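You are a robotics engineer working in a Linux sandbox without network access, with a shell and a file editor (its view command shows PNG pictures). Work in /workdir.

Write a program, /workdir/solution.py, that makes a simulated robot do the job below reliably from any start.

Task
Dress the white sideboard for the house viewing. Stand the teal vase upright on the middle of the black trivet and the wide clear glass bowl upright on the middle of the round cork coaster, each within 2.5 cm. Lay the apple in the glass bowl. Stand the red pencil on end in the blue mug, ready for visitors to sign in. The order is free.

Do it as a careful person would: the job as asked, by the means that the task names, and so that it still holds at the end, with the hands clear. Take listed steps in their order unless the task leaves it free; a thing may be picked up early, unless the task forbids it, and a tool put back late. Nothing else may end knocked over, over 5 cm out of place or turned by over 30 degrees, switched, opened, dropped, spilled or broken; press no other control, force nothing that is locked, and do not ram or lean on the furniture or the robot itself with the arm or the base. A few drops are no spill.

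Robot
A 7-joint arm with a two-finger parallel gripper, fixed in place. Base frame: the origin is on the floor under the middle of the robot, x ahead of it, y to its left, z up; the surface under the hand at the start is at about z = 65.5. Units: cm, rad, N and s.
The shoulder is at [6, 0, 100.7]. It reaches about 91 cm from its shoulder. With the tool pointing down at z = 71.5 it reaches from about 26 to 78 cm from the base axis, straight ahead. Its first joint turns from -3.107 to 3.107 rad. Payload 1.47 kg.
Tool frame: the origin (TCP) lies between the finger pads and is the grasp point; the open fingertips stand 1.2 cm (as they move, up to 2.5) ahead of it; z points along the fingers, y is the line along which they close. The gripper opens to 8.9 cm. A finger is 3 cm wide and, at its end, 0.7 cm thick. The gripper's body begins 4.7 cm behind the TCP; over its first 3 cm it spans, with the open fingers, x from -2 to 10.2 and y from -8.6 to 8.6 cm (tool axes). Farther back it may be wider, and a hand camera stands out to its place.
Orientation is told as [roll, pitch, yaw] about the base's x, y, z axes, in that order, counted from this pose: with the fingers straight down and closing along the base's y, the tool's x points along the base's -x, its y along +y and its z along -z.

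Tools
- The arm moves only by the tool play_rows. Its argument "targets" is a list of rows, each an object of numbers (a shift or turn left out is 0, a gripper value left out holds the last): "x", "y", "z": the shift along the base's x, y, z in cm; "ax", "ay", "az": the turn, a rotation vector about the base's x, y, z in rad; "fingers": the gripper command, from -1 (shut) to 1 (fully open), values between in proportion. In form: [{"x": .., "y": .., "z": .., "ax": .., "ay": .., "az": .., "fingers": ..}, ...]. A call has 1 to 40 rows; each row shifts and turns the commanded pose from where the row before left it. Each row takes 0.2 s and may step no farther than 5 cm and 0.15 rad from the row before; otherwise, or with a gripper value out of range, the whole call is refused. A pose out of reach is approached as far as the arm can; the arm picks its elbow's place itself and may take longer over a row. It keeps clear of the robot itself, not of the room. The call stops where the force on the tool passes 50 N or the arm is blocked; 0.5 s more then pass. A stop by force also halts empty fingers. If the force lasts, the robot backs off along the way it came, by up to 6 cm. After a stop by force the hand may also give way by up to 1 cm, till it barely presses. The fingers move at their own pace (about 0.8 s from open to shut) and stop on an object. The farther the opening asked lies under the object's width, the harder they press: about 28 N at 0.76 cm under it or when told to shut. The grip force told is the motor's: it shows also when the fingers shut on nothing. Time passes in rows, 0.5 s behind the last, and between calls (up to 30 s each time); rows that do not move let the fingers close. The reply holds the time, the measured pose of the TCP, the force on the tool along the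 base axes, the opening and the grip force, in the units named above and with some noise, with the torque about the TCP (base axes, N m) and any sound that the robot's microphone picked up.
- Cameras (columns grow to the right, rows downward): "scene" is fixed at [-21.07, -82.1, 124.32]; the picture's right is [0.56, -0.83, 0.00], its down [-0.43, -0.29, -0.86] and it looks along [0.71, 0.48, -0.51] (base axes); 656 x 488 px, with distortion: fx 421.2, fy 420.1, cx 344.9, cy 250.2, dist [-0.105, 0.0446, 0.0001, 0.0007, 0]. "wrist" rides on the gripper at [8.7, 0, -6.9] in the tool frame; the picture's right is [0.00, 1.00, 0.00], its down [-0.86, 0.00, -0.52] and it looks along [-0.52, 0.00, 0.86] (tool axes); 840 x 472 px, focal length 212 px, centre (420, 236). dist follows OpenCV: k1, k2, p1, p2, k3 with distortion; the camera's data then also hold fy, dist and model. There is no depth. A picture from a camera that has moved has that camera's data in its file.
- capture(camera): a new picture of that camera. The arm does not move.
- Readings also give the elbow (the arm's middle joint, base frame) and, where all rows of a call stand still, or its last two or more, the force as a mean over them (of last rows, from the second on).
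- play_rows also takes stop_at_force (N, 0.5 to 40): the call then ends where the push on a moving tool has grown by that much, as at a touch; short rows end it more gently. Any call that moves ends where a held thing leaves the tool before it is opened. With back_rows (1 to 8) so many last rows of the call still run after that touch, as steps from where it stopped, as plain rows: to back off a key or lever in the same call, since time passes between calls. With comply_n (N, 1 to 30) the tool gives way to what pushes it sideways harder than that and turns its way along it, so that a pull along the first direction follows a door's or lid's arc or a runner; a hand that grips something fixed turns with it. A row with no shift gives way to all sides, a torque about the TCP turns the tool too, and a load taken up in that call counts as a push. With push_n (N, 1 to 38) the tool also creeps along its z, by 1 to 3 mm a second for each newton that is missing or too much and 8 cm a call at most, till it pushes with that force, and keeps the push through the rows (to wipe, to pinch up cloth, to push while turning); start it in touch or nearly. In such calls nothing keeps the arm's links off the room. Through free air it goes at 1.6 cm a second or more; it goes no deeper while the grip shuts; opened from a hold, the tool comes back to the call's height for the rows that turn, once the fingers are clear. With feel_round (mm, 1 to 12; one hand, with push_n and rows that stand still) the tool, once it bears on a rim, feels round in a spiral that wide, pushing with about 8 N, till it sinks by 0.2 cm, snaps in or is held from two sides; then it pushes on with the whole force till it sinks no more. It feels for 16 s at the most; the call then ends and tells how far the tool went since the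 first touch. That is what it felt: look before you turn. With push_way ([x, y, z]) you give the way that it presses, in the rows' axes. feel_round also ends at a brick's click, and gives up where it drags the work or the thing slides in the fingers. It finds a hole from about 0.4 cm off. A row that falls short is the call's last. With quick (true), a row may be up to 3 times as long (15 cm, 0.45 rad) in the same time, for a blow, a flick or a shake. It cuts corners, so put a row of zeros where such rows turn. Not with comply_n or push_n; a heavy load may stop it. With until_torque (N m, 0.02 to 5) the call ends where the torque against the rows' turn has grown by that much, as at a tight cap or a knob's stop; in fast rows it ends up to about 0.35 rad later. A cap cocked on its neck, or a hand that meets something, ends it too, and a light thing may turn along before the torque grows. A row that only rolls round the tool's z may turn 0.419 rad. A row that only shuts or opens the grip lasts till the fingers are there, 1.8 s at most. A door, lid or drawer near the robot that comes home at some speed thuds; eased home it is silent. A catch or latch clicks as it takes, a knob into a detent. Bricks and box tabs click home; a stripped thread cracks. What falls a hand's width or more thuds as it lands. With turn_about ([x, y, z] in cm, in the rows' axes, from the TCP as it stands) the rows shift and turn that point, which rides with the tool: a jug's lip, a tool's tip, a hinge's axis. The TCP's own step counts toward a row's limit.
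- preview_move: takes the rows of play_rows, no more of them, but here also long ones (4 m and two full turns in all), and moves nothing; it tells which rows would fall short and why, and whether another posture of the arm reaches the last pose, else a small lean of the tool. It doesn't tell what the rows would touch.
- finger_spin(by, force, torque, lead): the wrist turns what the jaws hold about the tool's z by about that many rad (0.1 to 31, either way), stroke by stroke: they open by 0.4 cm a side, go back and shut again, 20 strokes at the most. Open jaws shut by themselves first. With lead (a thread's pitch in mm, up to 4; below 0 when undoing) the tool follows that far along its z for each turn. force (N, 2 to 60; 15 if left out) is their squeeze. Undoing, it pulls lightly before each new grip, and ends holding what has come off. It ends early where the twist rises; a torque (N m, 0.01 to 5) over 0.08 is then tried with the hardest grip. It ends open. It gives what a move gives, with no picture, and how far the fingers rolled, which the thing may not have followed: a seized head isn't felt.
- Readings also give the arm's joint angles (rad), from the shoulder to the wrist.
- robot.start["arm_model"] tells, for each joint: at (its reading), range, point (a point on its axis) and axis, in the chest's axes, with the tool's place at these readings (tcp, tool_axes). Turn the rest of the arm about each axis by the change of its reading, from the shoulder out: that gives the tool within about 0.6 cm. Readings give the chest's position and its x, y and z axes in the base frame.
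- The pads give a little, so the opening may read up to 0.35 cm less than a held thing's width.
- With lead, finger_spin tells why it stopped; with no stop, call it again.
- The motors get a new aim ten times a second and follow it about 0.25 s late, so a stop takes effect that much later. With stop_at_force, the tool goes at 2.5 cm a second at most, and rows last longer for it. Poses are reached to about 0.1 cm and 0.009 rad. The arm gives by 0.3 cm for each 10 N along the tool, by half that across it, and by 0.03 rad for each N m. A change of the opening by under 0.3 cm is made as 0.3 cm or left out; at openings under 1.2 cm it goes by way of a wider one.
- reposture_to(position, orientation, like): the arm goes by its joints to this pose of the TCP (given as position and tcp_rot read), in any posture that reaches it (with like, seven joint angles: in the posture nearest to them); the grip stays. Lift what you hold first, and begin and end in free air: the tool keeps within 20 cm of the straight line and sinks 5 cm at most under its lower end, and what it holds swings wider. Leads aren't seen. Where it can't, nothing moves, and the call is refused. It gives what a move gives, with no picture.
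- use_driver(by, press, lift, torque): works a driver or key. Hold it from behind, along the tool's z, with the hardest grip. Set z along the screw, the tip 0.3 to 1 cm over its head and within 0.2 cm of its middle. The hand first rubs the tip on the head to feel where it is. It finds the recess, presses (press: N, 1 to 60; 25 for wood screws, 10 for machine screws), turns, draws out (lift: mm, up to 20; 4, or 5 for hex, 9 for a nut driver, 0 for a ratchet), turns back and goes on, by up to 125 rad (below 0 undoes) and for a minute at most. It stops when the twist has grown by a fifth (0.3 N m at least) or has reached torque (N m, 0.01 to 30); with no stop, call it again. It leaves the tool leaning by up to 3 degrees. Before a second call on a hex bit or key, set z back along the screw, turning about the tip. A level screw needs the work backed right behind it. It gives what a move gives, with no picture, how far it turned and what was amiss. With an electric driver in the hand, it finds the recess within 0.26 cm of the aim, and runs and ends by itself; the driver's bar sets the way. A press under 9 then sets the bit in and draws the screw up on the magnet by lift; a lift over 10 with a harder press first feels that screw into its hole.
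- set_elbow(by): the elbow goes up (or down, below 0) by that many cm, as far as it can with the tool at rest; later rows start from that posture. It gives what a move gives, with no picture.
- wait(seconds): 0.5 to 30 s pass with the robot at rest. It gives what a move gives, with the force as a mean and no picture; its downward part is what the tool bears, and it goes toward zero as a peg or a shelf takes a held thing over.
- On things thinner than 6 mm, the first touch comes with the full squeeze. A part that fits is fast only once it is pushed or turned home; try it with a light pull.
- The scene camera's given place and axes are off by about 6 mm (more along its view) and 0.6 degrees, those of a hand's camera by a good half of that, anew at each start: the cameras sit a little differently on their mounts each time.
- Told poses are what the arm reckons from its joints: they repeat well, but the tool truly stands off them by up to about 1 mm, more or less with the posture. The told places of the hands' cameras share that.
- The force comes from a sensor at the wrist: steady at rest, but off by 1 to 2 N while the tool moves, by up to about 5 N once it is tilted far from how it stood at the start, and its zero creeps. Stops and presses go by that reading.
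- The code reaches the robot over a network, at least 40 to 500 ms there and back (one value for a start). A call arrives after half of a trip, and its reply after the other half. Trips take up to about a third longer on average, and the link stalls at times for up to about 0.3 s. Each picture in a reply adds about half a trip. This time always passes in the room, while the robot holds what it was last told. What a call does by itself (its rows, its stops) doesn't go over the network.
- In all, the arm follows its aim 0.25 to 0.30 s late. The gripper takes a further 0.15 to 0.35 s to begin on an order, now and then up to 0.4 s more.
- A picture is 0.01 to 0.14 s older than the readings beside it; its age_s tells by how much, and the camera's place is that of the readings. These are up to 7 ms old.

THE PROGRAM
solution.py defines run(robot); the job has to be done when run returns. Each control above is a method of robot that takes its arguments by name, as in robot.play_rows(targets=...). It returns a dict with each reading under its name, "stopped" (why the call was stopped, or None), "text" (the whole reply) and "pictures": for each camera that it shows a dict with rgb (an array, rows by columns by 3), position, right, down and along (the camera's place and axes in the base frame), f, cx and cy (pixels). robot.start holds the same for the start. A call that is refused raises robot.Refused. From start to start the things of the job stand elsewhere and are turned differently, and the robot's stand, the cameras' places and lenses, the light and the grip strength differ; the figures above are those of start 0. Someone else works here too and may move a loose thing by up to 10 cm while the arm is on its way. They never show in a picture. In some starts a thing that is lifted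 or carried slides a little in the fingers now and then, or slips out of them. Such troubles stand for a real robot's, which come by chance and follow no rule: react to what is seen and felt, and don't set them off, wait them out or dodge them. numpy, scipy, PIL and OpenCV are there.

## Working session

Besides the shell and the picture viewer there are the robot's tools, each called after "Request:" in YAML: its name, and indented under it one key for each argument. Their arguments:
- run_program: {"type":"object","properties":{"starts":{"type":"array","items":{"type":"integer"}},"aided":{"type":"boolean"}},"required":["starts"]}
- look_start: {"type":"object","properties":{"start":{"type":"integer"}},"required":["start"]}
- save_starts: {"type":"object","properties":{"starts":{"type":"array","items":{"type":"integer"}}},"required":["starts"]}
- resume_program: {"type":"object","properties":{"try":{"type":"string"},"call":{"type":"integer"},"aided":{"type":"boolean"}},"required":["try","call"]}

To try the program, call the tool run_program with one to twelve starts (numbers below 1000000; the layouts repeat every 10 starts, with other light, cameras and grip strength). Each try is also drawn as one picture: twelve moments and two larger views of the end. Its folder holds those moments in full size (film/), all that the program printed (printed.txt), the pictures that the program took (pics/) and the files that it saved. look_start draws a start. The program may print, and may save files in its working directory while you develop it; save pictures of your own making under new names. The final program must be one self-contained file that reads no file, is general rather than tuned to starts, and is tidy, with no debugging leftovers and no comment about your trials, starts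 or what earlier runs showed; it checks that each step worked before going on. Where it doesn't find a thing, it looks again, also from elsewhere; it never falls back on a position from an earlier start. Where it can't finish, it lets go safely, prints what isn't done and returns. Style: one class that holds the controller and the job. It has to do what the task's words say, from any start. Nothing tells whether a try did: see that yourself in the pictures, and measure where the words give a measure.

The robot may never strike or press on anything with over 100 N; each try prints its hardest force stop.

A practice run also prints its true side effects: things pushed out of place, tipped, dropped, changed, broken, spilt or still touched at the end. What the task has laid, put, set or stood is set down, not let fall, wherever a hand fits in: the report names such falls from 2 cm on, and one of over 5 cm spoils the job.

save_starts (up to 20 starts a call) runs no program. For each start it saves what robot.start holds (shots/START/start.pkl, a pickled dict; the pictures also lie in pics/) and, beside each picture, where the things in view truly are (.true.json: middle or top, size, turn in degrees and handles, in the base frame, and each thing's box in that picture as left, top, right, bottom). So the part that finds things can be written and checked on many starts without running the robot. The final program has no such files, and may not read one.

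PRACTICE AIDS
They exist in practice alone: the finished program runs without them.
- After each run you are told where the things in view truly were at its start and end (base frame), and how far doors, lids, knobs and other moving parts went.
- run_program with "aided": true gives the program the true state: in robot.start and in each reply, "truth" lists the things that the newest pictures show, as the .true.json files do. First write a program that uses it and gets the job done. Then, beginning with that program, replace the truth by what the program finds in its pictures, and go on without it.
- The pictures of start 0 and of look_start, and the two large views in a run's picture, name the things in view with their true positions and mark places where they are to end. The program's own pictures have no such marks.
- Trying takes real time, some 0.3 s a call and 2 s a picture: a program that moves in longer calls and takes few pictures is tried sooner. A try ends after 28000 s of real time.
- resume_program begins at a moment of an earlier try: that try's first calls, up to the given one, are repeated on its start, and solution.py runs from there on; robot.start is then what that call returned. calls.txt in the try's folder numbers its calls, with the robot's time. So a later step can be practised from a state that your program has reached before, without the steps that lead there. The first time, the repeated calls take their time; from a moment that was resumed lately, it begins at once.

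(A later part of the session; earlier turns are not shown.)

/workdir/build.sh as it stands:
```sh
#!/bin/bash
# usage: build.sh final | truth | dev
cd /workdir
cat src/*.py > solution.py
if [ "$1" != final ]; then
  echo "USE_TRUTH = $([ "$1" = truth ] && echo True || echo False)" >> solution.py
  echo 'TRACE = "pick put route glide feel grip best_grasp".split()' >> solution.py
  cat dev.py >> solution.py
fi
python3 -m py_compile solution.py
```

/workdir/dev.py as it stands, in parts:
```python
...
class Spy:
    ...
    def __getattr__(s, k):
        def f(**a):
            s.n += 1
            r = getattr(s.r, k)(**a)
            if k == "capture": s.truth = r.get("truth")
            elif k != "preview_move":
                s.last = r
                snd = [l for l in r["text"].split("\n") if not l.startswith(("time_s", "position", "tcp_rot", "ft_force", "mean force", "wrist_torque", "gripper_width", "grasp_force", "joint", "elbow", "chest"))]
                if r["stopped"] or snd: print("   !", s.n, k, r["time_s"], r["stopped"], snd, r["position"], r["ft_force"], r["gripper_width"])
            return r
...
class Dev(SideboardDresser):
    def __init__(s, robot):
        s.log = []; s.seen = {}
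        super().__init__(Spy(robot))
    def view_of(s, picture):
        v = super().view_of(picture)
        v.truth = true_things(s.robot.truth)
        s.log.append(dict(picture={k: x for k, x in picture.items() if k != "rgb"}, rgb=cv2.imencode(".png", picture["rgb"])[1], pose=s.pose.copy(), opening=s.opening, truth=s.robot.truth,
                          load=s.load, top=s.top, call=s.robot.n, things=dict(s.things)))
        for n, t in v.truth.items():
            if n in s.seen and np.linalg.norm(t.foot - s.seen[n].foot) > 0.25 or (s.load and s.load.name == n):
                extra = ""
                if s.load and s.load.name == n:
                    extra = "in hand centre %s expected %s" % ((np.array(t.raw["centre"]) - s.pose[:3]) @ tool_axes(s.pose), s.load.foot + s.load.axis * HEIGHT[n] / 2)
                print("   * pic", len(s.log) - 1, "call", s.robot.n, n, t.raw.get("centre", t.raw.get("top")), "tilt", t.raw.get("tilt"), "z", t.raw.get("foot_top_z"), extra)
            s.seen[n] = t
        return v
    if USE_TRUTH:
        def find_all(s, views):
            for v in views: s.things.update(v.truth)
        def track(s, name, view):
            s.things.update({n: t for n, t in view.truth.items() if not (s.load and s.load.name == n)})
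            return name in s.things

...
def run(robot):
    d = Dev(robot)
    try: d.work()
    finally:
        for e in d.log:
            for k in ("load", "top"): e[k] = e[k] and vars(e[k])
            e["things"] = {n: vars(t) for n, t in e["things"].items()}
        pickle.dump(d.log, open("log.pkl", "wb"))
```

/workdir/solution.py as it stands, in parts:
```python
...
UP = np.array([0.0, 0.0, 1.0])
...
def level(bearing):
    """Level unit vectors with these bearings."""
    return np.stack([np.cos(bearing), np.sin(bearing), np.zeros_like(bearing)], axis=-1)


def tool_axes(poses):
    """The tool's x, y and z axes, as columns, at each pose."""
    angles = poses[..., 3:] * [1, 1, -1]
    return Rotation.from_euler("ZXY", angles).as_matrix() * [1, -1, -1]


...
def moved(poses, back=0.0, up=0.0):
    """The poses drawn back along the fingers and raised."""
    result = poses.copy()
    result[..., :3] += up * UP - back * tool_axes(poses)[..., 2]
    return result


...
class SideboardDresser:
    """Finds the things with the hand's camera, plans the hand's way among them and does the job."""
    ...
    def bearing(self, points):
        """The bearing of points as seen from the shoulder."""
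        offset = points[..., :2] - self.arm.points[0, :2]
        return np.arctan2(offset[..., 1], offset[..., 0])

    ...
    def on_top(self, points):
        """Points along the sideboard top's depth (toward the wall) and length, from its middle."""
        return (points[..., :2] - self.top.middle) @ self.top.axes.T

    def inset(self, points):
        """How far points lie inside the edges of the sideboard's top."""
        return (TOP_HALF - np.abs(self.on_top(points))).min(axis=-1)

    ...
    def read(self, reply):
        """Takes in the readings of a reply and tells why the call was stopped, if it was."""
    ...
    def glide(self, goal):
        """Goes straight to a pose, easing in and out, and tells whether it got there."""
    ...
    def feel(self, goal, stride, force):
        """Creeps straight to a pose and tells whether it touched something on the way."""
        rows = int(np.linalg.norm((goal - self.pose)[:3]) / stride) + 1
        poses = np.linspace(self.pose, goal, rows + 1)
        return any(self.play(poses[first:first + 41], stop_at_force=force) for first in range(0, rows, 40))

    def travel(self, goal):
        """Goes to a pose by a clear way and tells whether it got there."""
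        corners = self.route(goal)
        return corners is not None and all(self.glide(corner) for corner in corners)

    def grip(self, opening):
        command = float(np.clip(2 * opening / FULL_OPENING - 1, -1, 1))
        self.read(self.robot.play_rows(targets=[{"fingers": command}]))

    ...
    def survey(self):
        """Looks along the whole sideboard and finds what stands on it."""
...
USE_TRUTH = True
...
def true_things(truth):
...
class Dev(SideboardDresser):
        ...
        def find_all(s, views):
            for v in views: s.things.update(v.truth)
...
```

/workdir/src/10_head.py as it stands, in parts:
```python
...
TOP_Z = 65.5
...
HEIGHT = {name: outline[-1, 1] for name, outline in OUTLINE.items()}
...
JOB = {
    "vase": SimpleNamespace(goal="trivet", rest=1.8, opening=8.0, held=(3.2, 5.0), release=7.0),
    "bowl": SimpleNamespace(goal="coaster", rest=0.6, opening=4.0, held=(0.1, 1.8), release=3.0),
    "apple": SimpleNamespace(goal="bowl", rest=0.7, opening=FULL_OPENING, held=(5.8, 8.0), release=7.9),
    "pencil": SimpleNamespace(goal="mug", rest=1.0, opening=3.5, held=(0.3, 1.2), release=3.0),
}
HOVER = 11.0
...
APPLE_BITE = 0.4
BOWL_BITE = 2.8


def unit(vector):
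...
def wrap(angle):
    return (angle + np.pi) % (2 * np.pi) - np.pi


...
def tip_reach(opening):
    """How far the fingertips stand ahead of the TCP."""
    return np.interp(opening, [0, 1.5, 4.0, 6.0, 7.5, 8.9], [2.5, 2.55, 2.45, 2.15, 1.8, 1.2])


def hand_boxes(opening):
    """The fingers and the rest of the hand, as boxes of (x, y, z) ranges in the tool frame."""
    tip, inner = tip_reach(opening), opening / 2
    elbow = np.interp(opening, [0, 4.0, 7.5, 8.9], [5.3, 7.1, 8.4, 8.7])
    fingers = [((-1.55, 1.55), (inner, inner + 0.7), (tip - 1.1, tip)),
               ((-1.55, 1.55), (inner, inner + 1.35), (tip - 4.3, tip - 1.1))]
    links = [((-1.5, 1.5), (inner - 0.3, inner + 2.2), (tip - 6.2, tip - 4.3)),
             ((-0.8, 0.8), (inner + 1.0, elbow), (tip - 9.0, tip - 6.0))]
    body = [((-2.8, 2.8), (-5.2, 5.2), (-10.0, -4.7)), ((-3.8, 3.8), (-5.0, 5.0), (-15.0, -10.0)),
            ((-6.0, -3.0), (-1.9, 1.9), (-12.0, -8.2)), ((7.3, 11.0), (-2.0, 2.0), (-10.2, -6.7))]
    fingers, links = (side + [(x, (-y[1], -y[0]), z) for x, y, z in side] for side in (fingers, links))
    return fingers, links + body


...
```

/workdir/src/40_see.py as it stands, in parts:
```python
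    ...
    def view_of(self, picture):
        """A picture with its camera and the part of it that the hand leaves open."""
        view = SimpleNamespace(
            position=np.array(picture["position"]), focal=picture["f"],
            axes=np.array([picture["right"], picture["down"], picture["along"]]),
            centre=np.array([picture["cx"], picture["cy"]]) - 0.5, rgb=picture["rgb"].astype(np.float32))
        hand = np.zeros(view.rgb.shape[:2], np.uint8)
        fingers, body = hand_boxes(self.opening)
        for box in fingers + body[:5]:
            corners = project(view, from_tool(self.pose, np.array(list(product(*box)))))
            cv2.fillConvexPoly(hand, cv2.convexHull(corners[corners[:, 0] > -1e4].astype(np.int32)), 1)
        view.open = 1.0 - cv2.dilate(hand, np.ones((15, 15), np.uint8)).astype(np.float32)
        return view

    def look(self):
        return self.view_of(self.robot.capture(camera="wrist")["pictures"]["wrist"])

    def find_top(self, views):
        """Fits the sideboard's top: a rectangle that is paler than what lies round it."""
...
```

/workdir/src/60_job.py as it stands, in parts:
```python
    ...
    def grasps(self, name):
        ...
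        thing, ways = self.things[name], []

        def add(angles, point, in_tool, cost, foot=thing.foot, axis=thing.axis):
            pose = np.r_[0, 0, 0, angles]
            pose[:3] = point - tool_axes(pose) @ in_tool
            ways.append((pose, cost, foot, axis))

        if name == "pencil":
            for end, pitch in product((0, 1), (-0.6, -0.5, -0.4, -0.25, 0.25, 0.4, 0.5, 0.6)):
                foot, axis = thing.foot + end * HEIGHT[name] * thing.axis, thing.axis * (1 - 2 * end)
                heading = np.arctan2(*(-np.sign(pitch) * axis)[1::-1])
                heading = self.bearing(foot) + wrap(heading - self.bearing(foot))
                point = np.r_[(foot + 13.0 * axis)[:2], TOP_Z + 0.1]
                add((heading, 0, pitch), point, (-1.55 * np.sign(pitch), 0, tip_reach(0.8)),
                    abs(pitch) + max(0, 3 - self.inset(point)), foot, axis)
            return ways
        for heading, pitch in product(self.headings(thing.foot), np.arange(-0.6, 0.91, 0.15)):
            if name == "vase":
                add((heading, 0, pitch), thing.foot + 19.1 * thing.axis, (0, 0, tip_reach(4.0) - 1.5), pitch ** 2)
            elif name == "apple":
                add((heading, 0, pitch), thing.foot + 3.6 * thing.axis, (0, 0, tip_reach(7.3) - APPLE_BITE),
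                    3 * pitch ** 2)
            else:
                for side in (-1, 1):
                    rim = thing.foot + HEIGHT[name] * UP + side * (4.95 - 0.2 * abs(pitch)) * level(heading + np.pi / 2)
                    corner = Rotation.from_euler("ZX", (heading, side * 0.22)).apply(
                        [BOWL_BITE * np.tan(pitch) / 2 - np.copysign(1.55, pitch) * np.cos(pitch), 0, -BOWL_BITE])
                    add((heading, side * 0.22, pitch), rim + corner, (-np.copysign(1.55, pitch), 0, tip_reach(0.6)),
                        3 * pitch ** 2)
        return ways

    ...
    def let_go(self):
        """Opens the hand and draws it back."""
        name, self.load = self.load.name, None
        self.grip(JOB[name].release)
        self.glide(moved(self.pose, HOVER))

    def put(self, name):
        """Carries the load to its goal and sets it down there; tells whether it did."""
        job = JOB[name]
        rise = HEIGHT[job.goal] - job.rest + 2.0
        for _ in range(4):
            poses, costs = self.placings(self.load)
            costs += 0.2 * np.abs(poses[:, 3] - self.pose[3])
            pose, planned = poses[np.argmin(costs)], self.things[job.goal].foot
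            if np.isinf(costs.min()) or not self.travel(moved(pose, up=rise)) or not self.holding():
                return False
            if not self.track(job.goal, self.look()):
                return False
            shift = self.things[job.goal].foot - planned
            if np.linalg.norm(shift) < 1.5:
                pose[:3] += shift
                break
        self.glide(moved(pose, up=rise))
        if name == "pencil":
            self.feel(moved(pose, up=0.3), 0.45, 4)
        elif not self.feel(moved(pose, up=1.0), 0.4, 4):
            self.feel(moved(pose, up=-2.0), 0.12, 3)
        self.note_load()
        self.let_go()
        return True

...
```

```bash
cd /workdir; python3 - <<'E'
p='/workdir/src/10_head.py'; s=open(p).read()
s=s.replace("""               ((-1.55, 1.55), (inner, inner + 1.35), (tip - 4.3, tip - 1.1))]
    links = [((-1.5, 1.5), (inner - 0.3, inner + 2.2), (tip - 6.2, tip - 4.3)),
             ((-0.8, 0.8), (inner + 1.0, elbow), (tip - 9.0, tip - 6.0))]
""","""               ((-1.55, 1.55), (inner, inner + 1.35), (tip - 4.3, tip - 1.1)),
               ((-1.5, 1.5), (inner - 0.3, inner + 2.2), (tip - 6.2, tip - 4.3))]
    links = [((-0.8, 0.8), (inner + 1.0, elbow), (tip - 9.0, tip - 6.0))]
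""")
open(p,'w').write(s)
p='/workdir/src/40_see.py'; s=open(p).read()
s=s.replace("body[:5]","body[:3]"); open(p,'w').write(s)
p='/workdir/src/60_job.py'; s=open(p).read()
s=s.replace("""            for end, pitch in product((0, 1), (-0.6, -0.5, -0.4, -0.25, 0.25, 0.4, 0.5, 0.6)):
                foot, axis = thing.foot + end * HEIGHT[name] * thing.axis, thing.axis * (1 - 2 * end)
                heading = np.arctan2(*(-np.sign(pitch) * axis)[1::-1])
                heading = self.bearing(foot) + wrap(heading - self.bearing(foot))
                point = np.r_[(foot + 13.0 * axis)[:2], TOP_Z + 0.1]
                add((heading, 0, pitch), point, (-1.55 * np.sign(pitch), 0, tip_reach(0.8)),
                    abs(pitch) + max(0, 3 - self.inset(point)), foot, axis)
""","""            for end, side, lean, length in product((0, 1), (-1, 1), np.arange(0, 0.61, 0.12), (14.0, 12.0)):
                foot, axis = thing.foot + end * HEIGHT[name] * thing.axis, thing.axis * (1 - 2 * end)
                point = np.r_[(foot + length * axis)[:2], TOP_Z + 0.1]
                heading = self.bearing(point) + wrap(np.arctan2(*(-side * axis)[1::-1]) - self.bearing(point))
                add((heading, 0, side * lean), point, (-1.55 * side, 0, tip_reach(0.8)),
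                    lean + max(0, 3 - self.inset(point)), foot, axis)
""")
s=s.replace("""                    corner = Rotation""","""                    bite = min(BOWL_BITE, 4.3 * np.cos(pitch) - 0.6)
                    corner = Rotation""").replace("[BOWL_BITE * np.tan(pitch) / 2 - np.copysign(1.55, pitch) * np.cos(pitch), 0, -BOWL_BITE]","[bite * np.tan(pitch) / 2 - np.copysign(1.55, pitch) * np.cos(pitch), 0, -bite]")
open(p,'w').write(s)
E
./build.sh truth; python3 t_plan.py | grep -E "bowl|pencil" | grep -v "^---" | cut -c1-150
python3 - <<'E'
import pickle,glob,types,time,sys,json
exec(open('/workdir/solution.py').read())
rows={}
for s in range(10):
    d=pickle.load(open(f'/workdir/shots/{s}/start.pkl','rb'))
    j=SideboardDresser(types.SimpleNamespace(start=d))
    v=j.view_of(d['pictures']['wrist']); j.find_top([v])
    for k in (s+10,s):
        for c in ('scene','wrist'): j.things.update(true_things(json.load(open(f'/workdir/shots/{k}/pics/000_{c}.true.json'))['things']))
    for n,t in j.things.items(): rows.setdefault(n,[]).append(tuple(int(round(x)) for x in j.on_top(t.foot+t.axis*8.6*(n=='pencil'))))
for n,r in rows.items(): print(n,r)
E
```

```text
  bowl [86.58 -5.1  73.6  -0.27 -0.22  0.6 ] [0.41] [ 62.74 -24.    74.2   -0.32  -0.22   0.6 ] 0.01 (3, np.float64(2.6)) 1.6
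  pencil [ 32.13 -26.86  68.29   0.86   0.    -0.12] [0.01] [ 58.26 -49.52  79.48   0.29   0.     1.25] 0.14 (4, np.float64(19.0)) 2.6
  bowl [38.44 50.89 73.38  0.66  0.22  0.15] [0.] [62.73 42.29 73.98  0.84  0.22  0.15] 0.03 (3, np.float64(2.6)) 1.4
  pencil [34.17 24.99 68.42  0.82  0.   -0.24] [0.] [ 66.41 -25.83  79.84   0.38   0.     1.13] 0.09 (4, np.float64(14.0)) 1.4
  bowl [32.33 47.81 73.18 -0.03  0.22  0.  ] [0.] [62.12 40.31 73.78  0.04  0.22  0.  ] 0.01 (3, np.float64(2.6)) 1.3
  pencil [45.57 18.55 68.29  0.63  0.   -0.12] [0.] [ 63.16 -10.34  79.48   1.13  -0.     1.25] 0.13 (4, np.float64(19.0)) 2.6
  bowl [ 8.64 74.   73.51  1.73  0.22  0.3 ] [0.] [39.31 58.92 74.11  1.79  0.22  0.3 ] 0.01 (4, np.float64(2.7)) 1.9
  pencil [23.25 23.91 68.13  1.15  0.    0.  ] [1.31] [63.   37.51 77.18  2.41  0.   -1.37] 3.07 (4, np.float64(14.0)) 2.0
  bowl [55.55 61.35 73.59  0.83  0.22  0.45] [0.07] [51.24 45.19 74.19  0.71  0.22  0.45] 0.02 (3, np.float64(2.6)) 1.4
  pencil [41.24 10.92 68.42 -0.86  0.   -0.24] [0.] [79.39  5.79 77.88  0.08 -0.    1.13] 0.64 (4, np.float64(14.0)) 2.2
  bowl [13.84 79.22 73.6   1.27 -0.22  0.6 ] [0.05] [18.26 60.25 74.2   1.18 -0.22  0.6 ] 0.02 (3, np.float64(2.6)) 1.1
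  pencil [12.71 45.97 68.42  0.77  0.    0.24] [0.] [39.41 54.87 77.88 -0.8  -0.   -1.13] 0.76 (4, np.float64(19.0)) 2.7
  bowl [45.45 63.43 73.38  0.18  0.22  0.15] [0.01] [53.28 40.39 73.98  0.11  0.22  0.15] 0.01 (3, np.float64(2.6)) 1.0
  pencil [34.5   0.51 68.56  1.4   0.   -0.48] [0.11] [66.64  0.72 80.54  1.32 -0.    0.89] 0.02 (4, np.float64(19.0)) 1.5
  bowl [46.73 27.25 73.51  0.49  0.22  0.3 ] [0.] [67.96 40.01 74.11  0.51  0.22  0.3 ] 0.0 (3, np.float64(2.6)) 1.6
  pencil [38.8  26.2  68.42  1.57  0.   -0.24] [0.] [66.72  7.31 77.88  1.43  0.    1.13] 0.04 (4, np.float64(19.0)) 1.6
  bowl [ 6.58 74.17 73.38  1.24  0.22  0.15] [0.08] [25.9  59.09 73.98  1.17  0.22  0.15] 0.01 (3, np.float64(2.6)) 1.2
  pencil [32.55 21.69 68.29  0.84  0.    0.12] [1.05] [51.28 44.84 77.52 -1.05  0.   -1.25] 1.25 (4, np.float64(19.0)) 1.7
  bowl [61.8  45.33 73.38  0.88  0.22  0.15] [0.29] [59.82 13.74 73.98  0.97  0.22  0.15] 0.02 (3, np.float64(2.6)) 0.8
  pencil [33.44 13.47 68.42  0.66  0.   -0.24] [0.03] [ 65.84 -18.16  79.84   0.75   0.     1.13] 0.02 (4, np.float64(14.0)) 2.1
vase [(16, -26), (8, -40), (17, -27), (11, -33), (17, -18), (18, -44), (20, -41), (18, -39), (13, -34), (9, -43)]
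trivet [(-10, -33), (-14, -19), (-3, -26), (-15, -14), (-14, -21), (-10, -32), (-5, -37), (-17, -36), (-12, -28), (-14, -28)]
bowl [(3, 54), (-8, 50), (-18, 46), (8, 52), (1, 51), (9, 39), (-6, 38), (-5, 11), (1, 36), (18, 45)]
coaster [(0, 24), (16, 42), (12, 38), (20, 20), (-3, 35), (-1, 22), (1, 14), (17, 24), (3, 12), (16, 14)]
apple [(-10, 39), (-4, 29), (-10, 32), (-7, 37), (-19, 48), (-16, 19), (-12, 4), (-13, 33), (-16, 10), (-9, 26)]
pencil [(-18, -8), (-19, 25), (-8, 19), (-19, 9), (-18, 6), (-10, 11), (-19, -26), (-15, 12), (-19, -14), (-18, 14)]
mug [(16, -2), (16, -23), (13, -8), (17, -10), (22, -1), (12, -1), (14, -20), (13, -4), (9, -12), (18, -15)]
tin [(-1, 0), (-1, -2), (0, 11), (1, 11), (0, -1), (8, -5), (-7, -6), (-6, -6), (1, 2)]
dish [(-11, -50), (-4, -54), (-18, -54)]
```

Request:
run_program:
  starts: [2,0]
  aided: true

```text
start 2: the program ran to its end; ended at 327 s after 143 calls; force stops 0; side effects: glass bowl was dropped, not set down; glass candle bowl was let fall 11 cm into its place; picture: runs/004_start2/film.png
truly, at the start (base frame, cm): teal vase middle [66.8, -30.4, 76.0], turned -156.0 degrees; trivet top [46.8, -28.5, 67.3], turned 82.0 degrees; glass candle bowl middle [32.2, 42.8, 69.5], turned 75.0 degrees; coaster top [62.3, 35.3, 66.1], turned -20.0 degrees; apple middle [39.5, 28.5, 68.8], turned 18.0 degrees; pencil middle [42.2, 16.1, 65.9], turned -144.0 degrees; mug middle [62.9, -12.4, 70.2], turned -96.0 degrees; lid middle [49.0, -4.6, 77.9], turned 180.0 degrees; candle tin middle [49.0, -4.6, 71.9], turned 180.0 degrees; trivet middle [46.8, -28.5, 66.4], turned 82.0 degrees
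truly, at the end (base frame, cm): teal vase middle [46.8, -28.5, 77.8], turned -149.0 degrees; trivet top [46.8, -28.5, 67.3], turned 82.0 degrees; glass candle bowl middle [65.4, 34.0, 70.1], turned 95.0 degrees; coaster top [62.3, 35.3, 66.1], turned -20.0 degrees; apple middle [65.5, 34.0, 69.8], turned 22.0 degrees; pencil middle [63.8, -8.9, 73.3], turned -112.0 degrees; mug middle [62.9, -12.4, 70.2], turned -96.0 degrees; coaster middle [62.3, 35.3, 65.8], turned -20.0 degrees; lid middle [49.0, -4.6, 77.9], turned 180.0 degrees
truly, parts that move: white sideboard upper dining drawer slides from 0 (shut) to 320 (open) mm: 0 at the start, 0 to 0 on the way, 0 at the end; sliding sideboard door slides from 0 (shut) to 390 (open) mm: 0 at the start, 0 to 0 on the way, 0 at the end; white sideboard upper lounge drawer slides from 0 (shut) to 320 (open) mm: 0 at the start, 0 to 0 on the way, 0 at the end
2  79.86   1.13  -0.     1.24] w 0.67 F [0.2 0.2 0.1] q [-1.39  1.29  1.08  1.76  0.24  0.82 -1.99]
  grip 3.0 -> None | call 106 w 3.0
put pencil -> True | call 107 at [ 58.63 -19.77  83.41   1.12  -0.     1.24] w 3.0 F [-0.2  0.3  0.1] q [-1.53  1.22  1.07  1.66  0.22  1.07 -1.97]
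   * pic 20 call 108 pencil [63.8, -8.9, 73.3] tilt 67 z [66.0, 80.5] 
  grip 8.0 -> None | call 109 w 7.95
  best_grasp vase -> [ 66.53 -30.71  85.46   0.85   0.     0.45] | call 109
  route [[59.0, -20.0, 94.0], [61.0, -27.0, 94.0], [63.0, -34.0, 95.0]] [ 63.35 -34.29  95.36   0.85   0.     0.45] 8.7s
  feel [ 66.53 -30.71  85.46   0.85   0.     0.45] 0.45 5 -> False | call 119 at [ 66.57 -30.76  85.5    0.84   0.     0.45] w 7.95 F [0.  0.5 0. ] q [-1.08  0.95  0.77  1.27 -0.19  1.02 -1.33]
  grip 0.0 -> None | call 120 w 4.23
pick vase -> True | call 121 at [ 66.54 -30.69  88.46   0.85   0.     0.45] w 4.23 F [-0.1  0.2 -4.2] q [-1.08  0.92  0.78  1.24 -0.18  1.08 -1.33]
  route [[67.0, -31.0, 90.0], [47.0, -29.0, 90.0]] [ 46.56 -28.84  89.26   0.96  -0.     0.45] 1.0s
   * pic 23 call 125 vase [46.8, -28.5, 79.7] tilt 0 z [69.2, 90.3] in hand centre [-3.7  -0.02  8.7 ] expected [-3.74 -0.    8.69]
  feel [ 46.56 -28.84  88.26   0.96  -0.     0.45] 0.4 4 -> False | call 127 at [ 46.57 -28.86  88.27   0.96   0.     0.45] w 4.23 F [-0.1  0.9 -4.5] q [-1.75  0.46  1.05  2.02  0.06  0.94 -1.73]
   ! 128 play_rows 295.9 stopped in row 11: the force on the tool changed by as much as was asked; the commanded pose now lies on the row's line, as far along as the tool got ["stopped in row 11: the force on the tool changed by as much as was asked; the commanded pose now lies on the row's line, as far along as the tool got"] [46.63, -28.84, 87.29] [-0.1, 0.1, -2.5] 4.23
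  feel [ 46.56 -28.84  85.26   0.96  -0.     0.45] 0.12 3 -> True | call 128 at [ 46.63 -28.84  87.29   0.97   0.     0.45] w 4.23 F [-0.1  0.1 -2.5] q [-1.73  0.48  1.04  2.03  0.04  0.92 -1.73]
  grip 7.0 -> None | call 129 w 7.0
put vase -> True | call 130 at [ 43.87 -32.78  97.19   0.97   0.     0.45] w 7.0 F [0.  0.4 0.1] q [-1.86  0.36  1.09  1.84  0.13  1.22 -1.79]
   * pic 24 call 131 vase [46.8, -28.5, 77.8] tilt 0 z [67.3, 88.3] 
  route [[44.0, -33.0, 97.0], [45.0, -39.0, 97.0]] [ 45.04 -39.    97.07   0.     0.     0.55] 0.1s
  route [[45.0, -39.0, 97.0], [50.0, -3.0, 98.0]] [49.87 -3.   97.76  0.    0.    0.4 ] 0.1s
  route [[50.0, -3.0, 98.0], [45.0, 33.0, 97.0]] [45.04 33.   97.07  0.    0.    0.55] 0.1s

start 0: the program ran to its end; ended at 208 s after 111 calls; force stops 0; side effects: none; picture: runs/004_start0/film.png
truly, at the start (base frame, cm): teal vase middle [40.7, -66.6, 76.0], turned -94.0 degrees; trivet top [17.3, -53.0, 67.3], turned 43.0 degrees; glass candle bowl middle [88.3, -0.6, 69.5], turned -59.0 degrees; coaster top [64.7, -19.6, 66.1], turned 180.0 degrees; apple middle [68.4, -2.1, 68.8], turned -95.0 degrees; pencil middle [29.4, -30.0, 65.9], turned 49.0 degrees; mug middle [58.6, -51.4, 70.2], turned -73.0 degrees; lid middle [47.4, -36.1, 77.9], turned 135.0 degrees; candle tin middle [47.4, -36.1, 71.9], turned 135.0 degrees
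truly, at the end (base frame, cm): teal vase middle [17.3, -52.9, 77.8], turned -94.0 degrees; trivet top [17.3, -53.0, 67.3], turned 43.0 degrees; glass candle bowl middle [63.1, -17.4, 70.1], turned -63.0 degrees; apple middle [63.1, -17.5, 69.7], turned -91.0 degrees; pencil middle [59.8, -48.8, 73.4], turned 22.0 degrees; mug middle [58.6, -51.4, 70.2], turned -73.0 degrees; coaster middle [64.7, -19.6, 65.8], turned 180.0 degrees; lid middle [47.4, -36.1, 77.9], turned 135.0 degrees
.7    0.29  -0.     1.25] w 0.68 F [-0.2 -0.1 -0.6] q [-1.38  1.15  0.57  1.3   1.03  0.88 -2.2 ]
  grip 3.0 -> None | call 75 w 3.0
put pencil -> True | call 76 at [ 48.23 -52.58  83.2    0.29  -0.     1.25] w 3.0 F [-0.1 -0.2 -1.1] q [-1.57  1.01  0.53  1.42  0.99  1.04 -2.21]
   * pic 15 call 77 pencil [59.8, -48.8, 73.4] tilt 55 z [66.1, 80.6] 
  grip 8.0 -> None | call 78 w 7.96
  best_grasp vase -> [ 40.31 -66.48  85.46  -0.31   0.     0.45] | call 78
  route [[48.0, -53.0, 94.0], [42.0, -59.0, 94.0], [36.0, -65.0, 95.0]] [ 35.74 -65.04  95.36  -0.31   0.     0.45] 0.6s
  feel [ 40.31 -66.48  85.46  -0.31   0.     0.45] 0.45 5 -> False | call 88 at [ 40.32 -66.42  85.51  -0.31  -0.     0.46] w 7.96 F [-0.2 -0.7 -0.2] q [-1.21  0.9   0.06  1.14  0.4   0.83 -1.1 ]
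  grip 0.0 -> None | call 89 w 4.24
pick vase -> True | call 90 at [ 40.3  -66.39  88.45  -0.31  -0.     0.45] w 4.24 F [-0.4 -0.7 -4.8] q [-1.21  0.87  0.05  1.12  0.39  0.89 -1.07]
  route [[40.0, -66.0, 90.0], [17.0, -53.0, 90.0]] [ 16.91 -52.87  89.26  -0.31   0.     0.45] 0.2s
   * pic 18 call 94 vase [17.4, -53.0, 79.8] tilt 0 z [69.2, 90.3] in hand centre [-3.72 -0.04  8.7 ] expected [-3.74  0.    8.69]
  feel [ 16.91 -52.87  88.26  -0.31  -0.     0.45] 0.4 4 -> False | call 96 at [ 16.97 -52.83  88.2   -0.31   0.     0.45] w 4.24 F [-0.2 -0.3 -4.6] q [-1.51  0.24  0.02  2.07  0.62  0.75 -1.62]
   ! 97 play_rows 186.3 stopped in row 11: the force on the tool changed by as much as was asked; the commanded pose now lies on the row's line, as far along as the tool got ["stopped in row 11: the force on the tool changed by as much as was asked; the commanded pose now lies on the row's line, as far along as the tool got"] [16.92, -52.84, 87.29] [-0.5, -0.4, -2.5] 4.24
  feel [ 16.91 -52.87  85.26  -0.31  -0.     0.45] 0.12 3 -> True | call 97 at [ 16.92 -52.84  87.29  -0.31   0.     0.45] w 4.24 F [-0.5 -0.4 -2.5] q [-1.51  0.26  0.02  2.08  0.64  0.73 -1.64]
  grip 7.0 -> None | call 98 w 7.0
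put vase -> True | call 99 at [ 12.29 -51.38  97.14  -0.32  -0.     0.45] w 7.0 F [-0.2 -0.6 -0.5] q [-1.55  0.07 -0.07  2.02  0.53  0.99 -1.58]
   * pic 19 call 100 vase [17.3, -52.9, 77.8] tilt 0 z [67.3, 88.3] 
  route [[12.0, -51.0, 97.0], [19.0, -59.0, 97.0]] [ 19.12 -58.72  97.07  -0.79   0.     0.55] 0.0s
  route [[19.0, -59.0, 97.0], [45.0, -33.0, 97.0]] [ 44.58 -33.26  97.07  -0.79   0.     0.55] 0.0s
  route [[45.0, -33.0, 97.0], [70.0, -8.0, 97.0]] [70.03 -7.81 97.07 -0.79  0.    0.55] 0.1s
```

```bash
cd /workdir; python3 - <<'E'
s=open('dev.py').read()
s=s.replace('''if r["stopped"] or snd: print("   !", s.n, k, r["time_s"], r["stopped"], snd, r["position"], r["ft_force"], r["gripper_width"])''',
'''snd = [l for l in snd if l != r["stopped"]]
                if r["stopped"] or snd: print("   !", s.n, k, r["time_s"], (r["stopped"] or "").replace("the force on the tool changed by as much as was asked", "touch").split(";")[0], snd, r["position"], r["ft_force"], r["gripper_width"])''')
s=s.replace('''        pickle.dump(d.log''','''        print("." * 1500)
        pickle.dump(d.log''')
open('dev.py','w').write(s)
E
grep -v route runs/004_start2/printed.txt | sed 's/\["stopped in row.*got"\]//; s/: the force on the tool changed by as much.*tool got//; s/ q \[.*//' | head -62 | cut -c1-200; echo; grep -v route runs/004_start0/printed.txt | sed 's/\["stopped in row.*got"\]//; s/: the force on the tool changed by as much.*tool got//; s/ q \[.*//' | head -24 | cut -c1-200
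```

```text
  grip 4.0 -> None | call 14 w 4.0
  best_grasp bowl -> [32.16 47.74 73.38 -0.03  0.22  0.15] | call 14
  feel [32.16 47.74 73.38 -0.03  0.22  0.15] 0.45 5 -> False | call 22 at [32.14 47.76 73.41 -0.02  0.21  0.15] w 4.0 F [-0.2 -0.1 -0.2]
  grip 0.0 -> None | call 23 w 0.64
pick bowl -> True | call 24 at [32.11 47.71 76.37 -0.02  0.22  0.15] w 0.64 F [ 0.   0.1 -3.2]
   * pic 6 call 27 bowl [62.4, 35.3, 72.3] tilt 8 z [67.4, 77.2] in hand centre [-0.04  5.67  2.51] expected [-0.24  5.67  2.72]
  feel [61.95 40.23 74.98  0.04  0.22  0.15] 0.4 4 -> False | call 29 at [61.98 40.27 75.    0.04  0.22  0.15] w 0.56 F [ 0.2  0.1 -3. ]
   ! 30 play_rows 75.2 stopped in row 11  [61.96, 40.25, 74.14] [-0.2, 0.3, -1.4] 0.56
  feel [61.95 40.23 71.98  0.04  0.22  0.15] 0.12 3 -> True | call 30 at [61.96 40.25 74.14  0.04  0.22  0.15] w 0.56 F [-0.2  0.3 -1.4]
  grip 3.0 -> None | call 31 w 3.0
put bowl -> True | call 32 at [60.38 37.8  84.72  0.04  0.22  0.15] w 3.0 F [-0.1  0.1 -0.4]
   * pic 7 call 33 bowl [63.2, 35.6, 70.1] tilt 0 z [66.1, 74.1] 
  grip 8.9 -> None | call 34 w 8.88
  best_grasp apple -> [39.5  28.5  70.55  0.71  0.    0.  ] | call 34
  feel [39.5  28.5  70.55  0.71  0.    0.  ] 0.45 5 -> False | call 42 at [39.52 28.48 70.57  0.71  0.   -0.  ] w 8.88 F [ 0.2  0.4 -0.2]
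  grip 0.0 -> None | call 43 w 7.0
pick apple -> True | call 44 at [39.45 28.44 73.52  0.71  0.   -0.  ] w 7.0 F [ 0.   0.1 -1.8]
   * pic 10 call 48 apple [63.2, 35.6, 81.4] tilt 0 z [78.1, 84.7] in hand centre [-0.   -0.    1.73] expected [-0.   0.   1.8]
  feel [63.2  35.6  74.85  0.82  0.   -0.  ] 0.4 4 -> False | call 50 at [63.25 35.58 75.07  0.82  0.    0.01] w 7.0 F [0.6 0.1 1.1]
   ! 51 play_rows 120.7 stopped in row 3  [63.23, 35.59, 75.07] [0.7, 0.3, 0.7] 7.0
  feel [63.2  35.6  71.85  0.82  0.   -0.  ] 0.12 3 -> True | call 51 at [63.23 35.59 75.07  0.82 -0.    0.01] w 7.0 F [0.7 0.3 0.7]
  grip 7.9 -> None | call 52 w 7.84
put apple -> True | call 53 at [63.16 35.6  85.89  0.82 -0.    0.01] w 7.81 F [ 0.2  0.4 -5. ]
   * pic 11 call 54 bowl [63.2, 35.6, 80.7] tilt 1 z [76.6, 84.8] 
   * pic 11 call 54 apple [63.2, 35.6, 80.4] tilt 0 z [77.1, 83.7] 
   ! 55 play_rows 127.5 None ['heard: thud'] [63.15, 35.58, 86.05] [0.0, 0.1, 0.3] 3.47
  grip 3.5 -> None | call 55 w 3.47
  best_grasp pencil -> [45.57 18.55 68.29  0.63  0.   -0.12] | call 55
   * pic 12 call 60 bowl [65.4, 34.0, 70.1] tilt 0 z [66.0, 74.1] 
   * pic 12 call 60 apple [65.5, 34.0, 69.8] tilt 0 z [66.5, 73.0] 
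  feel [45.64 18.6  68.99  0.63  0.   -0.12] 0.45 5 -> False | call 64 at [45.69 18.63 69.07  0.62 -0.01 -0.12] w 3.47 F [0.1 0.  0.1]
   ! 65 play_rows 151.4 stopped in row 14  [45.57, 18.5, 68.1] [-0.1, 0.3, 0.3] 3.47
  feel [45.53 18.52 67.9   0.63  0.   -0.12] 0.08 3 -> True | call 65 at [45.57 18.5  68.1   0.62  0.   -0.12] w 3.47 F [-0.1  0.3  0.3]
  grip 0.0 -> None | call 67 w 0.73
pick pencil -> True | call 68 at [45.62 18.47 71.25  0.63  0.   -0.12] w 0.73 F [ 0.2  0.1 -0.1]
   ! 69 play_rows 161.6 None ['heard: thud'] [45.55, 18.47, 87.25] [0.0, 0.1, -0.2] 0.0
   ! 70 play_rows 162.4 stopped in row 1: the held thing left the tool; the commanded pose is now the measured one ['stopped in row 1: the held thing left the tool; the commanded pose is now the measu
  glide [61.22  8.23 87.25  0.88  0.    0.56] -> False | call 70 at [45.55 18.47 87.21  0.63  0.   -0.12] w 0.0 F [-0.3  0.1 -0.4]
put pencil -> False | call 70 at [45.55 18.47 87.21  0.63  0.   -0.12] w 0.0 F [-0.3  0.1 -0.4]
  grip 3.0 -> None | call 71 w 3.0
   * pic 14 call 76 pencil [43.3, 16.9, 65.9] tilt 36 z [65.3, 66.4] 
  grip 3.5 -> None | call 85 w 3.47
  best_grasp pencil -> [46.63 19.41 68.29  0.65  0.   -0.12] | call 85
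  feel [46.69 19.46 68.99  0.65  0.   -0.12] 0.45 5 -> False | call 94 at [46.7  19.45 69.03  0.65  0.   -0.11] w 3.47 F [ 0.2  0.4 -0.3]
   ! 95 play_rows 218.3 stopped in row 15  [46.58, 19.47, 68.12] [-0.3, -0.1, 0.3] 3.47
  feel [46.59 19.38 67.9   0.65  0.   -0.12] 0.08 3 -> True | call 95 at [46.58 19.47 68.12  0.65 -0.   -0.12] w 3.47 F [-0.3 -0.1  0.3]
  grip 0.0 -> None | call 97 w 0.67
pick pencil -> True | call 98 at [46.57 19.47 71.24  0.65 -0.   -0.12] w 0.67 F [-0.1 -0.1 -0.2]
   * pic 19 call 103 pencil [63.8, -9.0, 85.4] tilt 80 z [76.9, 93.9] in hand centre [-3.87  0.02  2.83] expected [-3.85  0.    2.88]
  feel [ 63.16 -10.34  79.78   1.13  -0.     1.25] 0.45 4 -> False | call 105 at [ 63.15 -10.32  79.86   1.13  -0.     1.24] w 0.67 F [0.2 0.2 0.1]
  grip 3.0 -> None | call 106 w 3.0
put pencil -> True | call 107 at [ 58.63 -19.77  83.41   1.12  -0.     1.24] w 3.0 F [-0.2  0.3  0.1]
   * pic 20 call 108 pencil [63.8, -8.9, 73.3] tilt 67 z [66.0, 80.5] 
  grip 8.0 -> None | call 109 w 7.95
  best_grasp vase -> [ 66.53 -30.71  85.46   0.85   0.     0.45] | call 109
  feel [ 66.53 -30.71  85.46   0.85   0.     0.45] 0.45 5 -> False | call 119 at [ 66.57 -30.76  85.5    0.84   0.     0.45] w 7.95 F [0.  0.5 0. ]
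  grip 0.0 -> None | call 120 w 4.23
pick vase -> True | call 121 at [ 66.54 -30.69  88.46   0.85   0.     0.45] w 4.23 F [-0.1  0.2 -4.2]
   * pic 23 call 125 vase [46.8, -28.5, 79.7] tilt 0 z [69.2, 90.3] in hand centre [-3.7  -0.02  8.7 ] expected [-3.74 -0.    8.69]
  feel [ 46.56 -28.84  88.26   0.96  -0.     0.45] 0.4 4 -> False | call 127 at [ 46.57 -28.86  88.27   0.96   0.     0.45] w 4.23 F [-0.1  0.9 -4.5]
   ! 128 play_rows 295.9 stopped in row 11  [46.63, -28.84, 87.29] [-0.1, 0.1, -2.5] 4.23
  feel [ 46.56 -28.84  85.26   0.96  -0.     0.45] 0.12 3 -> True | call 128 at [ 46.63 -28.84  87.29   0.97   0.     0.45] w 4.23 F [-0.1  0.1 -2.5]

  grip 4.0 -> None | call 13 w 4.04
  best_grasp bowl -> [86.58 -5.1  73.6  -0.27 -0.22  0.6 ] | call 13
  feel [86.58 -5.1  73.6  -0.27 -0.22  0.6 ] 0.45 5 -> False | call 21 at [86.53 -5.07 73.69 -0.27 -0.23  0.6 ] w 4.04 F [-0.7 -0.4 -0.3]
  grip 0.0 -> None | call 22 w 0.88
pick bowl -> True | call 23 at [86.5  -5.06 76.64 -0.27 -0.23  0.6 ] w 0.88 F [-0.7 -0.4 -3.5]
   * pic 6 call 26 bowl [64.7, -19.3, 72.5] tilt 5 z [67.8, 77.2] in hand centre [-1.09 -5.76  2.32] expected [-1.3  -5.58  2.72]
  feel [ 62.74 -24.    75.2   -0.32  -0.22   0.6 ] 0.4 4 -> False | call 28 at [ 62.77 -23.97  75.17  -0.32  -0.22   0.6 ] w 0.88 F [-1.   0.  -3.4]
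   ! 29 play_rows 63.7 stopped in row 11  [62.8, -23.94, 74.08] [-0.5, -0.2, -2.8] 0.88
  feel [ 62.74 -24.    72.2   -0.32  -0.22   0.6 ] 0.12 3 -> True | call 29 at [ 62.8  -23.94  74.08  -0.32  -0.22   0.6 ] w 0.88 F [-0.5 -0.2 -2.8]
  grip 3.0 -> None | call 30 w 3.0
put bowl -> True | call 31 at [ 57.4  -20.07  82.93  -0.32  -0.22   0.6 ] w 3.0 F [-0.4 -0.4 -0.3]
   * pic 7 call 32 bowl [64.7, -19.0, 70.1] tilt 0 z [66.1, 74.1] 
  grip 8.9 -> None | call 33 w 8.88
  best_grasp apple -> [68.4  -2.1  70.55 -0.3   0.    0.  ] | call 33
  feel [68.4  -2.1  70.55 -0.3   0.    0.  ] 0.45 5 -> False | call 41 at [68.38 -2.07 70.58 -0.3   0.01 -0.  ] w 8.88 F [ 0.2 -0.2  0.2]
  grip 0.0 -> None | call 42 w 7.16
pick apple -> True | call 43 at [68.33 -2.14 73.51 -0.3   0.    0.01] w 7.16 F [ 0.  -0.3 -1.5]
   * pic 10 call 48 apple [64.7, -19.0, 81.3] tilt 0 z [77.9, 84.6] in hand centre [-0.02  0.06  1.81] expected [-0.   0.   1.8]
  feel [ 64.7  -19.    74.85  -0.31   0.    -0.  ] 0.4 4 -> False | call 50 at [ 64.7  -19.08  75.03  -0.31   0.     0.01] w 7.16 F [-0.4 -0.7  1.7]
   ! 51 play_rows 101.6 stopped in row 3  [64.7, -19.07, 75.03] [0.0, -0.6, 1.0] 7.16
  feel [ 64.7  -19.    71.85  -0.31   0.    -0.  ] 0.12 3 -> True | call 51 at [ 64.7  -19.07  75.03  -0.31   0.     0.  ] w 7.16 F [ 0.  -0.6  1. ]
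  grip 7.9 -> None | call 52 w 7.84
put apple -> True | call 53 at [ 64.65 -19.    86.02  -0.31   0.     0.  ] w 7.92 F [ 0.  -0.3  0.1]
   * pic 11 call 54 bowl [63.1, -17.4, 70.1] tilt 0 z [66.1, 74.1] 
```

```bash
cd /workdir; ./build.sh truth; sed -i 's/^TRACE = .*/TRACE = []/' solution.py; cat >> solution.py <<'E'

def work(s):
    first = s.view_of(s.robot.start["pictures"]["wrist"]); s.find_top([first]); s.find_all([first]); s.find_all(s.survey())
    def state():
        s.robot.capture(camera="wrist"); t = true_things(s.robot.truth)["bowl"]; return t
    s.grip(4.0)
    for roll, bite, pitch, dh in ((0.22,2.8,0,0),(0.1,2.8,0,0),(0.34,2.8,0,0),(0.22,2.0,0,0),(0.34,2.0,0,0),(0.22,3.6,0,0),(0.1,3.6,0,0),(0.34,2.8,0.15,0.26),(0.34,2.8,0.45,0.1),(0.34,2.8,0.7,0)):
        b = s.things["bowl"]; heading = s.bearing(b.foot) + dh; side = 1
        rim = b.foot + 7.95 * UP + side * (4.95 - 0.2 * abs(pitch)) * level(heading + np.pi / 2)
        bite = min(bite, 4.3 * np.cos(pitch) - 0.6)
        corner = Rotation.from_euler("ZX", (heading, side * roll)).apply([bite * np.tan(pitch) / 2 - 1.55 * np.cos(pitch), 0, -bite])
        pose = np.r_[0, 0, 0, heading, roll, pitch]; pose[:3] = rim + corner - tool_axes(pose) @ (-1.55, 0, 2.5)
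        s.travel(moved(pose, 6)); s.glide(pose); s.grip(0); w = s.opening; F = s.force; t1 = state(); s.glide(moved(pose, up=2)); t2 = state()
        s.feel(moved(pose, up=-1), 0.12, 3); z = s.pose[2] - pose[2]; s.grip(4.0); t3 = state(); s.glide(moved(pose, 6)); t4 = state()
        loc = lambda t: Rotation.from_euler("Z", -heading).apply(np.array(t.raw["centre"]) - b.foot - 4 * UP).round(1)
        print(roll, round(bite, 1), pitch, "w", w, F, "| shut", t1.raw["tilt"], loc(t1), "| lifted", t2.raw["tilt"], loc(t2), "| touch %.2f" % z, "| open", t3.raw["tilt"], loc(t3), "| away", loc(t4))
        s.things["bowl"] = t4
Dev.work = work
E
```

```text
(no output)
```

Request:
run_program:
  starts: [1]
  aided: true

```text
start 1: the program ran to its end; ended at 253 s after 143 calls; force stops 0; side effects: none; picture: runs/005_start1/film.png
truly, at the start (base frame, cm): teal vase middle [58.5, -42.6, 76.0], turned -167.0 degrees; trivet top [36.5, -21.7, 67.3], turned -30.0 degrees; glass candle bowl middle [41.6, 47.1, 69.5], turned 73.0 degrees; coaster top [66.5, 39.1, 66.1], turned 170.0 degrees; apple middle [45.8, 25.8, 68.8], turned -90.0 degrees; pencil middle [31.1, 21.7, 65.9], turned 47.0 degrees; mug middle [64.4, -25.7, 70.2], turned 175.0 degrees
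truly, at the end (base frame, cm): teal vase middle [58.5, -42.6, 76.0], turned -167.0 degrees; trivet top [36.5, -21.7, 67.3], turned -30.0 degrees; glass candle bowl middle [40.4, 47.4, 69.5], turned 64.0 degrees; coaster top [66.5, 39.1, 66.1], turned 170.0 degrees; apple middle [45.8, 25.8, 68.8], turned -90.0 degrees; pencil middle [31.1, 21.7, 65.9], turned 47.0 degrees; mug middle [64.4, -25.7, 70.2], turned 175.0 degrees; coaster middle [66.5, 39.1, 65.8], turned 170.0 degrees; lid middle [49.0, 9.4, 77.9], turned 180.0 degrees; candle tin middle [49.0, 9.4, 71.9], turned 180.0 degrees
0. ] | away [-0.   0.2  0. ]
   ! 100 play_rows 183.1 stopped in row 20: touch [] [36.9, 49.95, 72.29] [0.0, 0.3, -2.1] 0.96
0.1 3.6 0 w 0.96 [0.1 0.  0.4] | shut 4 [ 0.  -0.4  0.3] | lifted 5 [ 0.  -0.4  2.3] | touch -0.07 | open 0 [ 0.1 -0.6  0. ] | away [ 0.1 -0.6  0. ]
   ! 113 play_rows 204.3 stopped in row 15: touch [] [36.88, 48.33, 73.74] [0.1, 0.0, -1.9] 0.67
0.34 2.8 0.15 w 0.67 [0.3 0.  0.7] | shut 0 [0.  0.2 0. ] | lifted 3 [-0.   0.3  1.7] | touch 0.38 | open 0 [0.  0.4 0. ] | away [0.  0.4 0. ]
   ! 126 play_rows 225.6 stopped in row 16: touch [] [36.71, 48.93, 73.84] [0.1, 0.3, -2.1] 0.84
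0.34 2.8 0.45 w 0.87 [0.6 0.1 0.8] | shut 0 [-0.1  0.1  0. ] | lifted 3 [0.  0.4 1.8] | touch 0.27 | open 0 [0.  0.5 0. ] | away [0.  0.5 0. ]
   ! 139 play_rows 247.7 stopped in row 17: touch [] [36.6, 49.56, 73.99] [0.5, -0.5, -1.9] 0.87
0.34 2.7 0.7 w 0.93 [ 0.6 -0.5  0.4] | shut 0 [-0.1  0.1  0. ] | lifted 2 [-0.1  0.3  1.8] | touch 0.33 | open 0 [0.1 0.4 0. ] | away [0.1 0.4 0. ]
............................................................................................................................................................................................................................................................................................................................................................................................................................................................................................................................................................................................................................................................................................................................................................................................................................................................................................................................................................................................................................................................................................................................................................................................................................................................................................................................................................................................................................................................................................................................................................
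```

```bash
cd /workdir; grep -v "touch \[" $(ls -d runs/* | tail -1)/printed.txt | cut -c1-220 | grep -v '^\.\.\.'
```

```text
0.22 2.8 0 w 0.67 [-0.1  0.3  0.4] | shut 4 [-0.1 -0.2  0.3] | lifted 4 [-0.1 -0.1  2.4] | touch -0.13 | open 0 [-0.1 -0.1  0. ] | away [-0.1 -0.1  0. ]
0.1 2.8 0 w 0.72 [-0.2  0.1  0.3] | shut 10 [-0.1 -0.6  0.9] | lifted 10 [-0.1 -0.6  2.8] | touch -0.42 | open 0 [-0.1 -1.2  0. ] | away [-0.1 -1.2  0. ]
0.34 2.8 0 w 0.72 [ 0.5 -0.5  3.3] | shut 2 [0.  0.3 0.1] | lifted 4 [-0.2  0.5  1.3] | touch 0.60 | open 0 [-0.1  0.7  0. ] | away [-0.1  0.7  0. ]
0.22 2.0 0 w 0.72 [0.1 0.4 0.4] | shut 3 [0.  0.  0.4] | lifted 4 [-0.1 -0.1  2.4] | touch -0.12 | open 0 [-0.1  0.   0. ] | away [-0.1  0.   0. ]
0.34 2.0 0 w 0.75 [ 1.7 -0.6  2.8] | shut 1 [0.  0.1 0. ] | lifted 4 [-0.1  0.4  1.6] | touch 0.49 | open 0 [-0.   0.7  0. ] | away [-0.   0.7  0. ]
0.22 3.6 0 w 0.99 [0.4 0.  0.5] | shut 0 [0.  0.1 0. ] | lifted 3 [-0.   0.2  1.6] | touch 0.41 | open 0 [-0.   0.2  0. ] | away [-0.   0.2  0. ]
0.1 3.6 0 w 0.96 [0.1 0.  0.4] | shut 4 [ 0.  -0.4  0.3] | lifted 5 [ 0.  -0.4  2.3] | touch -0.07 | open 0 [ 0.1 -0.6  0. ] | away [ 0.1 -0.6  0. ]
0.34 2.8 0.15 w 0.67 [0.3 0.  0.7] | shut 0 [0.  0.2 0. ] | lifted 3 [-0.   0.3  1.7] | touch 0.38 | open 0 [0.  0.4 0. ] | away [0.  0.4 0. ]
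0.34 2.8 0.45 w 0.87 [0.6 0.1 0.8] | shut 0 [-0.1  0.1  0. ] | lifted 3 [0.  0.4 1.8] | touch 0.27 | open 0 [0.  0.5 0. ] | away [0.  0.5 0. ]
0.34 2.7 0.7 w 0.93 [ 0.6 -0.5  0.4] | shut 0 [-0.1  0.1  0. ] | lifted 2 [-0.1  0.3  1.8] | touch 0.33 | open 0 [0.1 0.4 0. ] | away [0.1 0.4 0. ]
```

```bash
cd /workdir; python3 - <<'E'
p='/workdir/src/60_job.py'; s=open(p).read()
s=s.replace("side * 0.22","side * BOWL_SLOPE")
s=s.replace("""        self.grip(JOB[name].release)
        self.glide(moved(self.pose, HOVER))
""","""        if name == "apple":
            self.grip(self.opening + 0.6)
            self.grip(6.2)
            self.glide(moved(self.pose, up=2.5))
        else:
            self.grip(JOB[name].release)
        self.glide(moved(self.pose, HOVER))
""")
s=s.replace("""        elif not self.feel(moved(pose, up=1.0), 0.4, 4):
            self.feel(moved(pose, up=-2.0), 0.12, 3)
""","""        elif not self.feel(moved(pose, up=1.8 if name == "apple" else 1.0), 0.4, 4):
            self.feel(moved(pose, up=-2.0), 0.12, 3)
""")
open(p,'w').write(s)
p='/workdir/src/10_head.py'; s=open(p).read()
s=s.replace("BOWL_BITE = 2.8\n","BOWL_BITE = 2.8\nBOWL_SLOPE = 0.28\n")
open(p,'w').write(s)
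s=open('dev.py').read()
s=s.replace('"." * 1500','"." * 2100')
s=s.replace('''    if USE_TRUTH:
''','''    if USE_TRUTH:
        def glide(s, goal):
            r = super().glide(goal)
            if s.load: s.look()
            return r
''')
open('dev.py','w').write(s)
E
./build.sh truth
```

```text
(no output)
```

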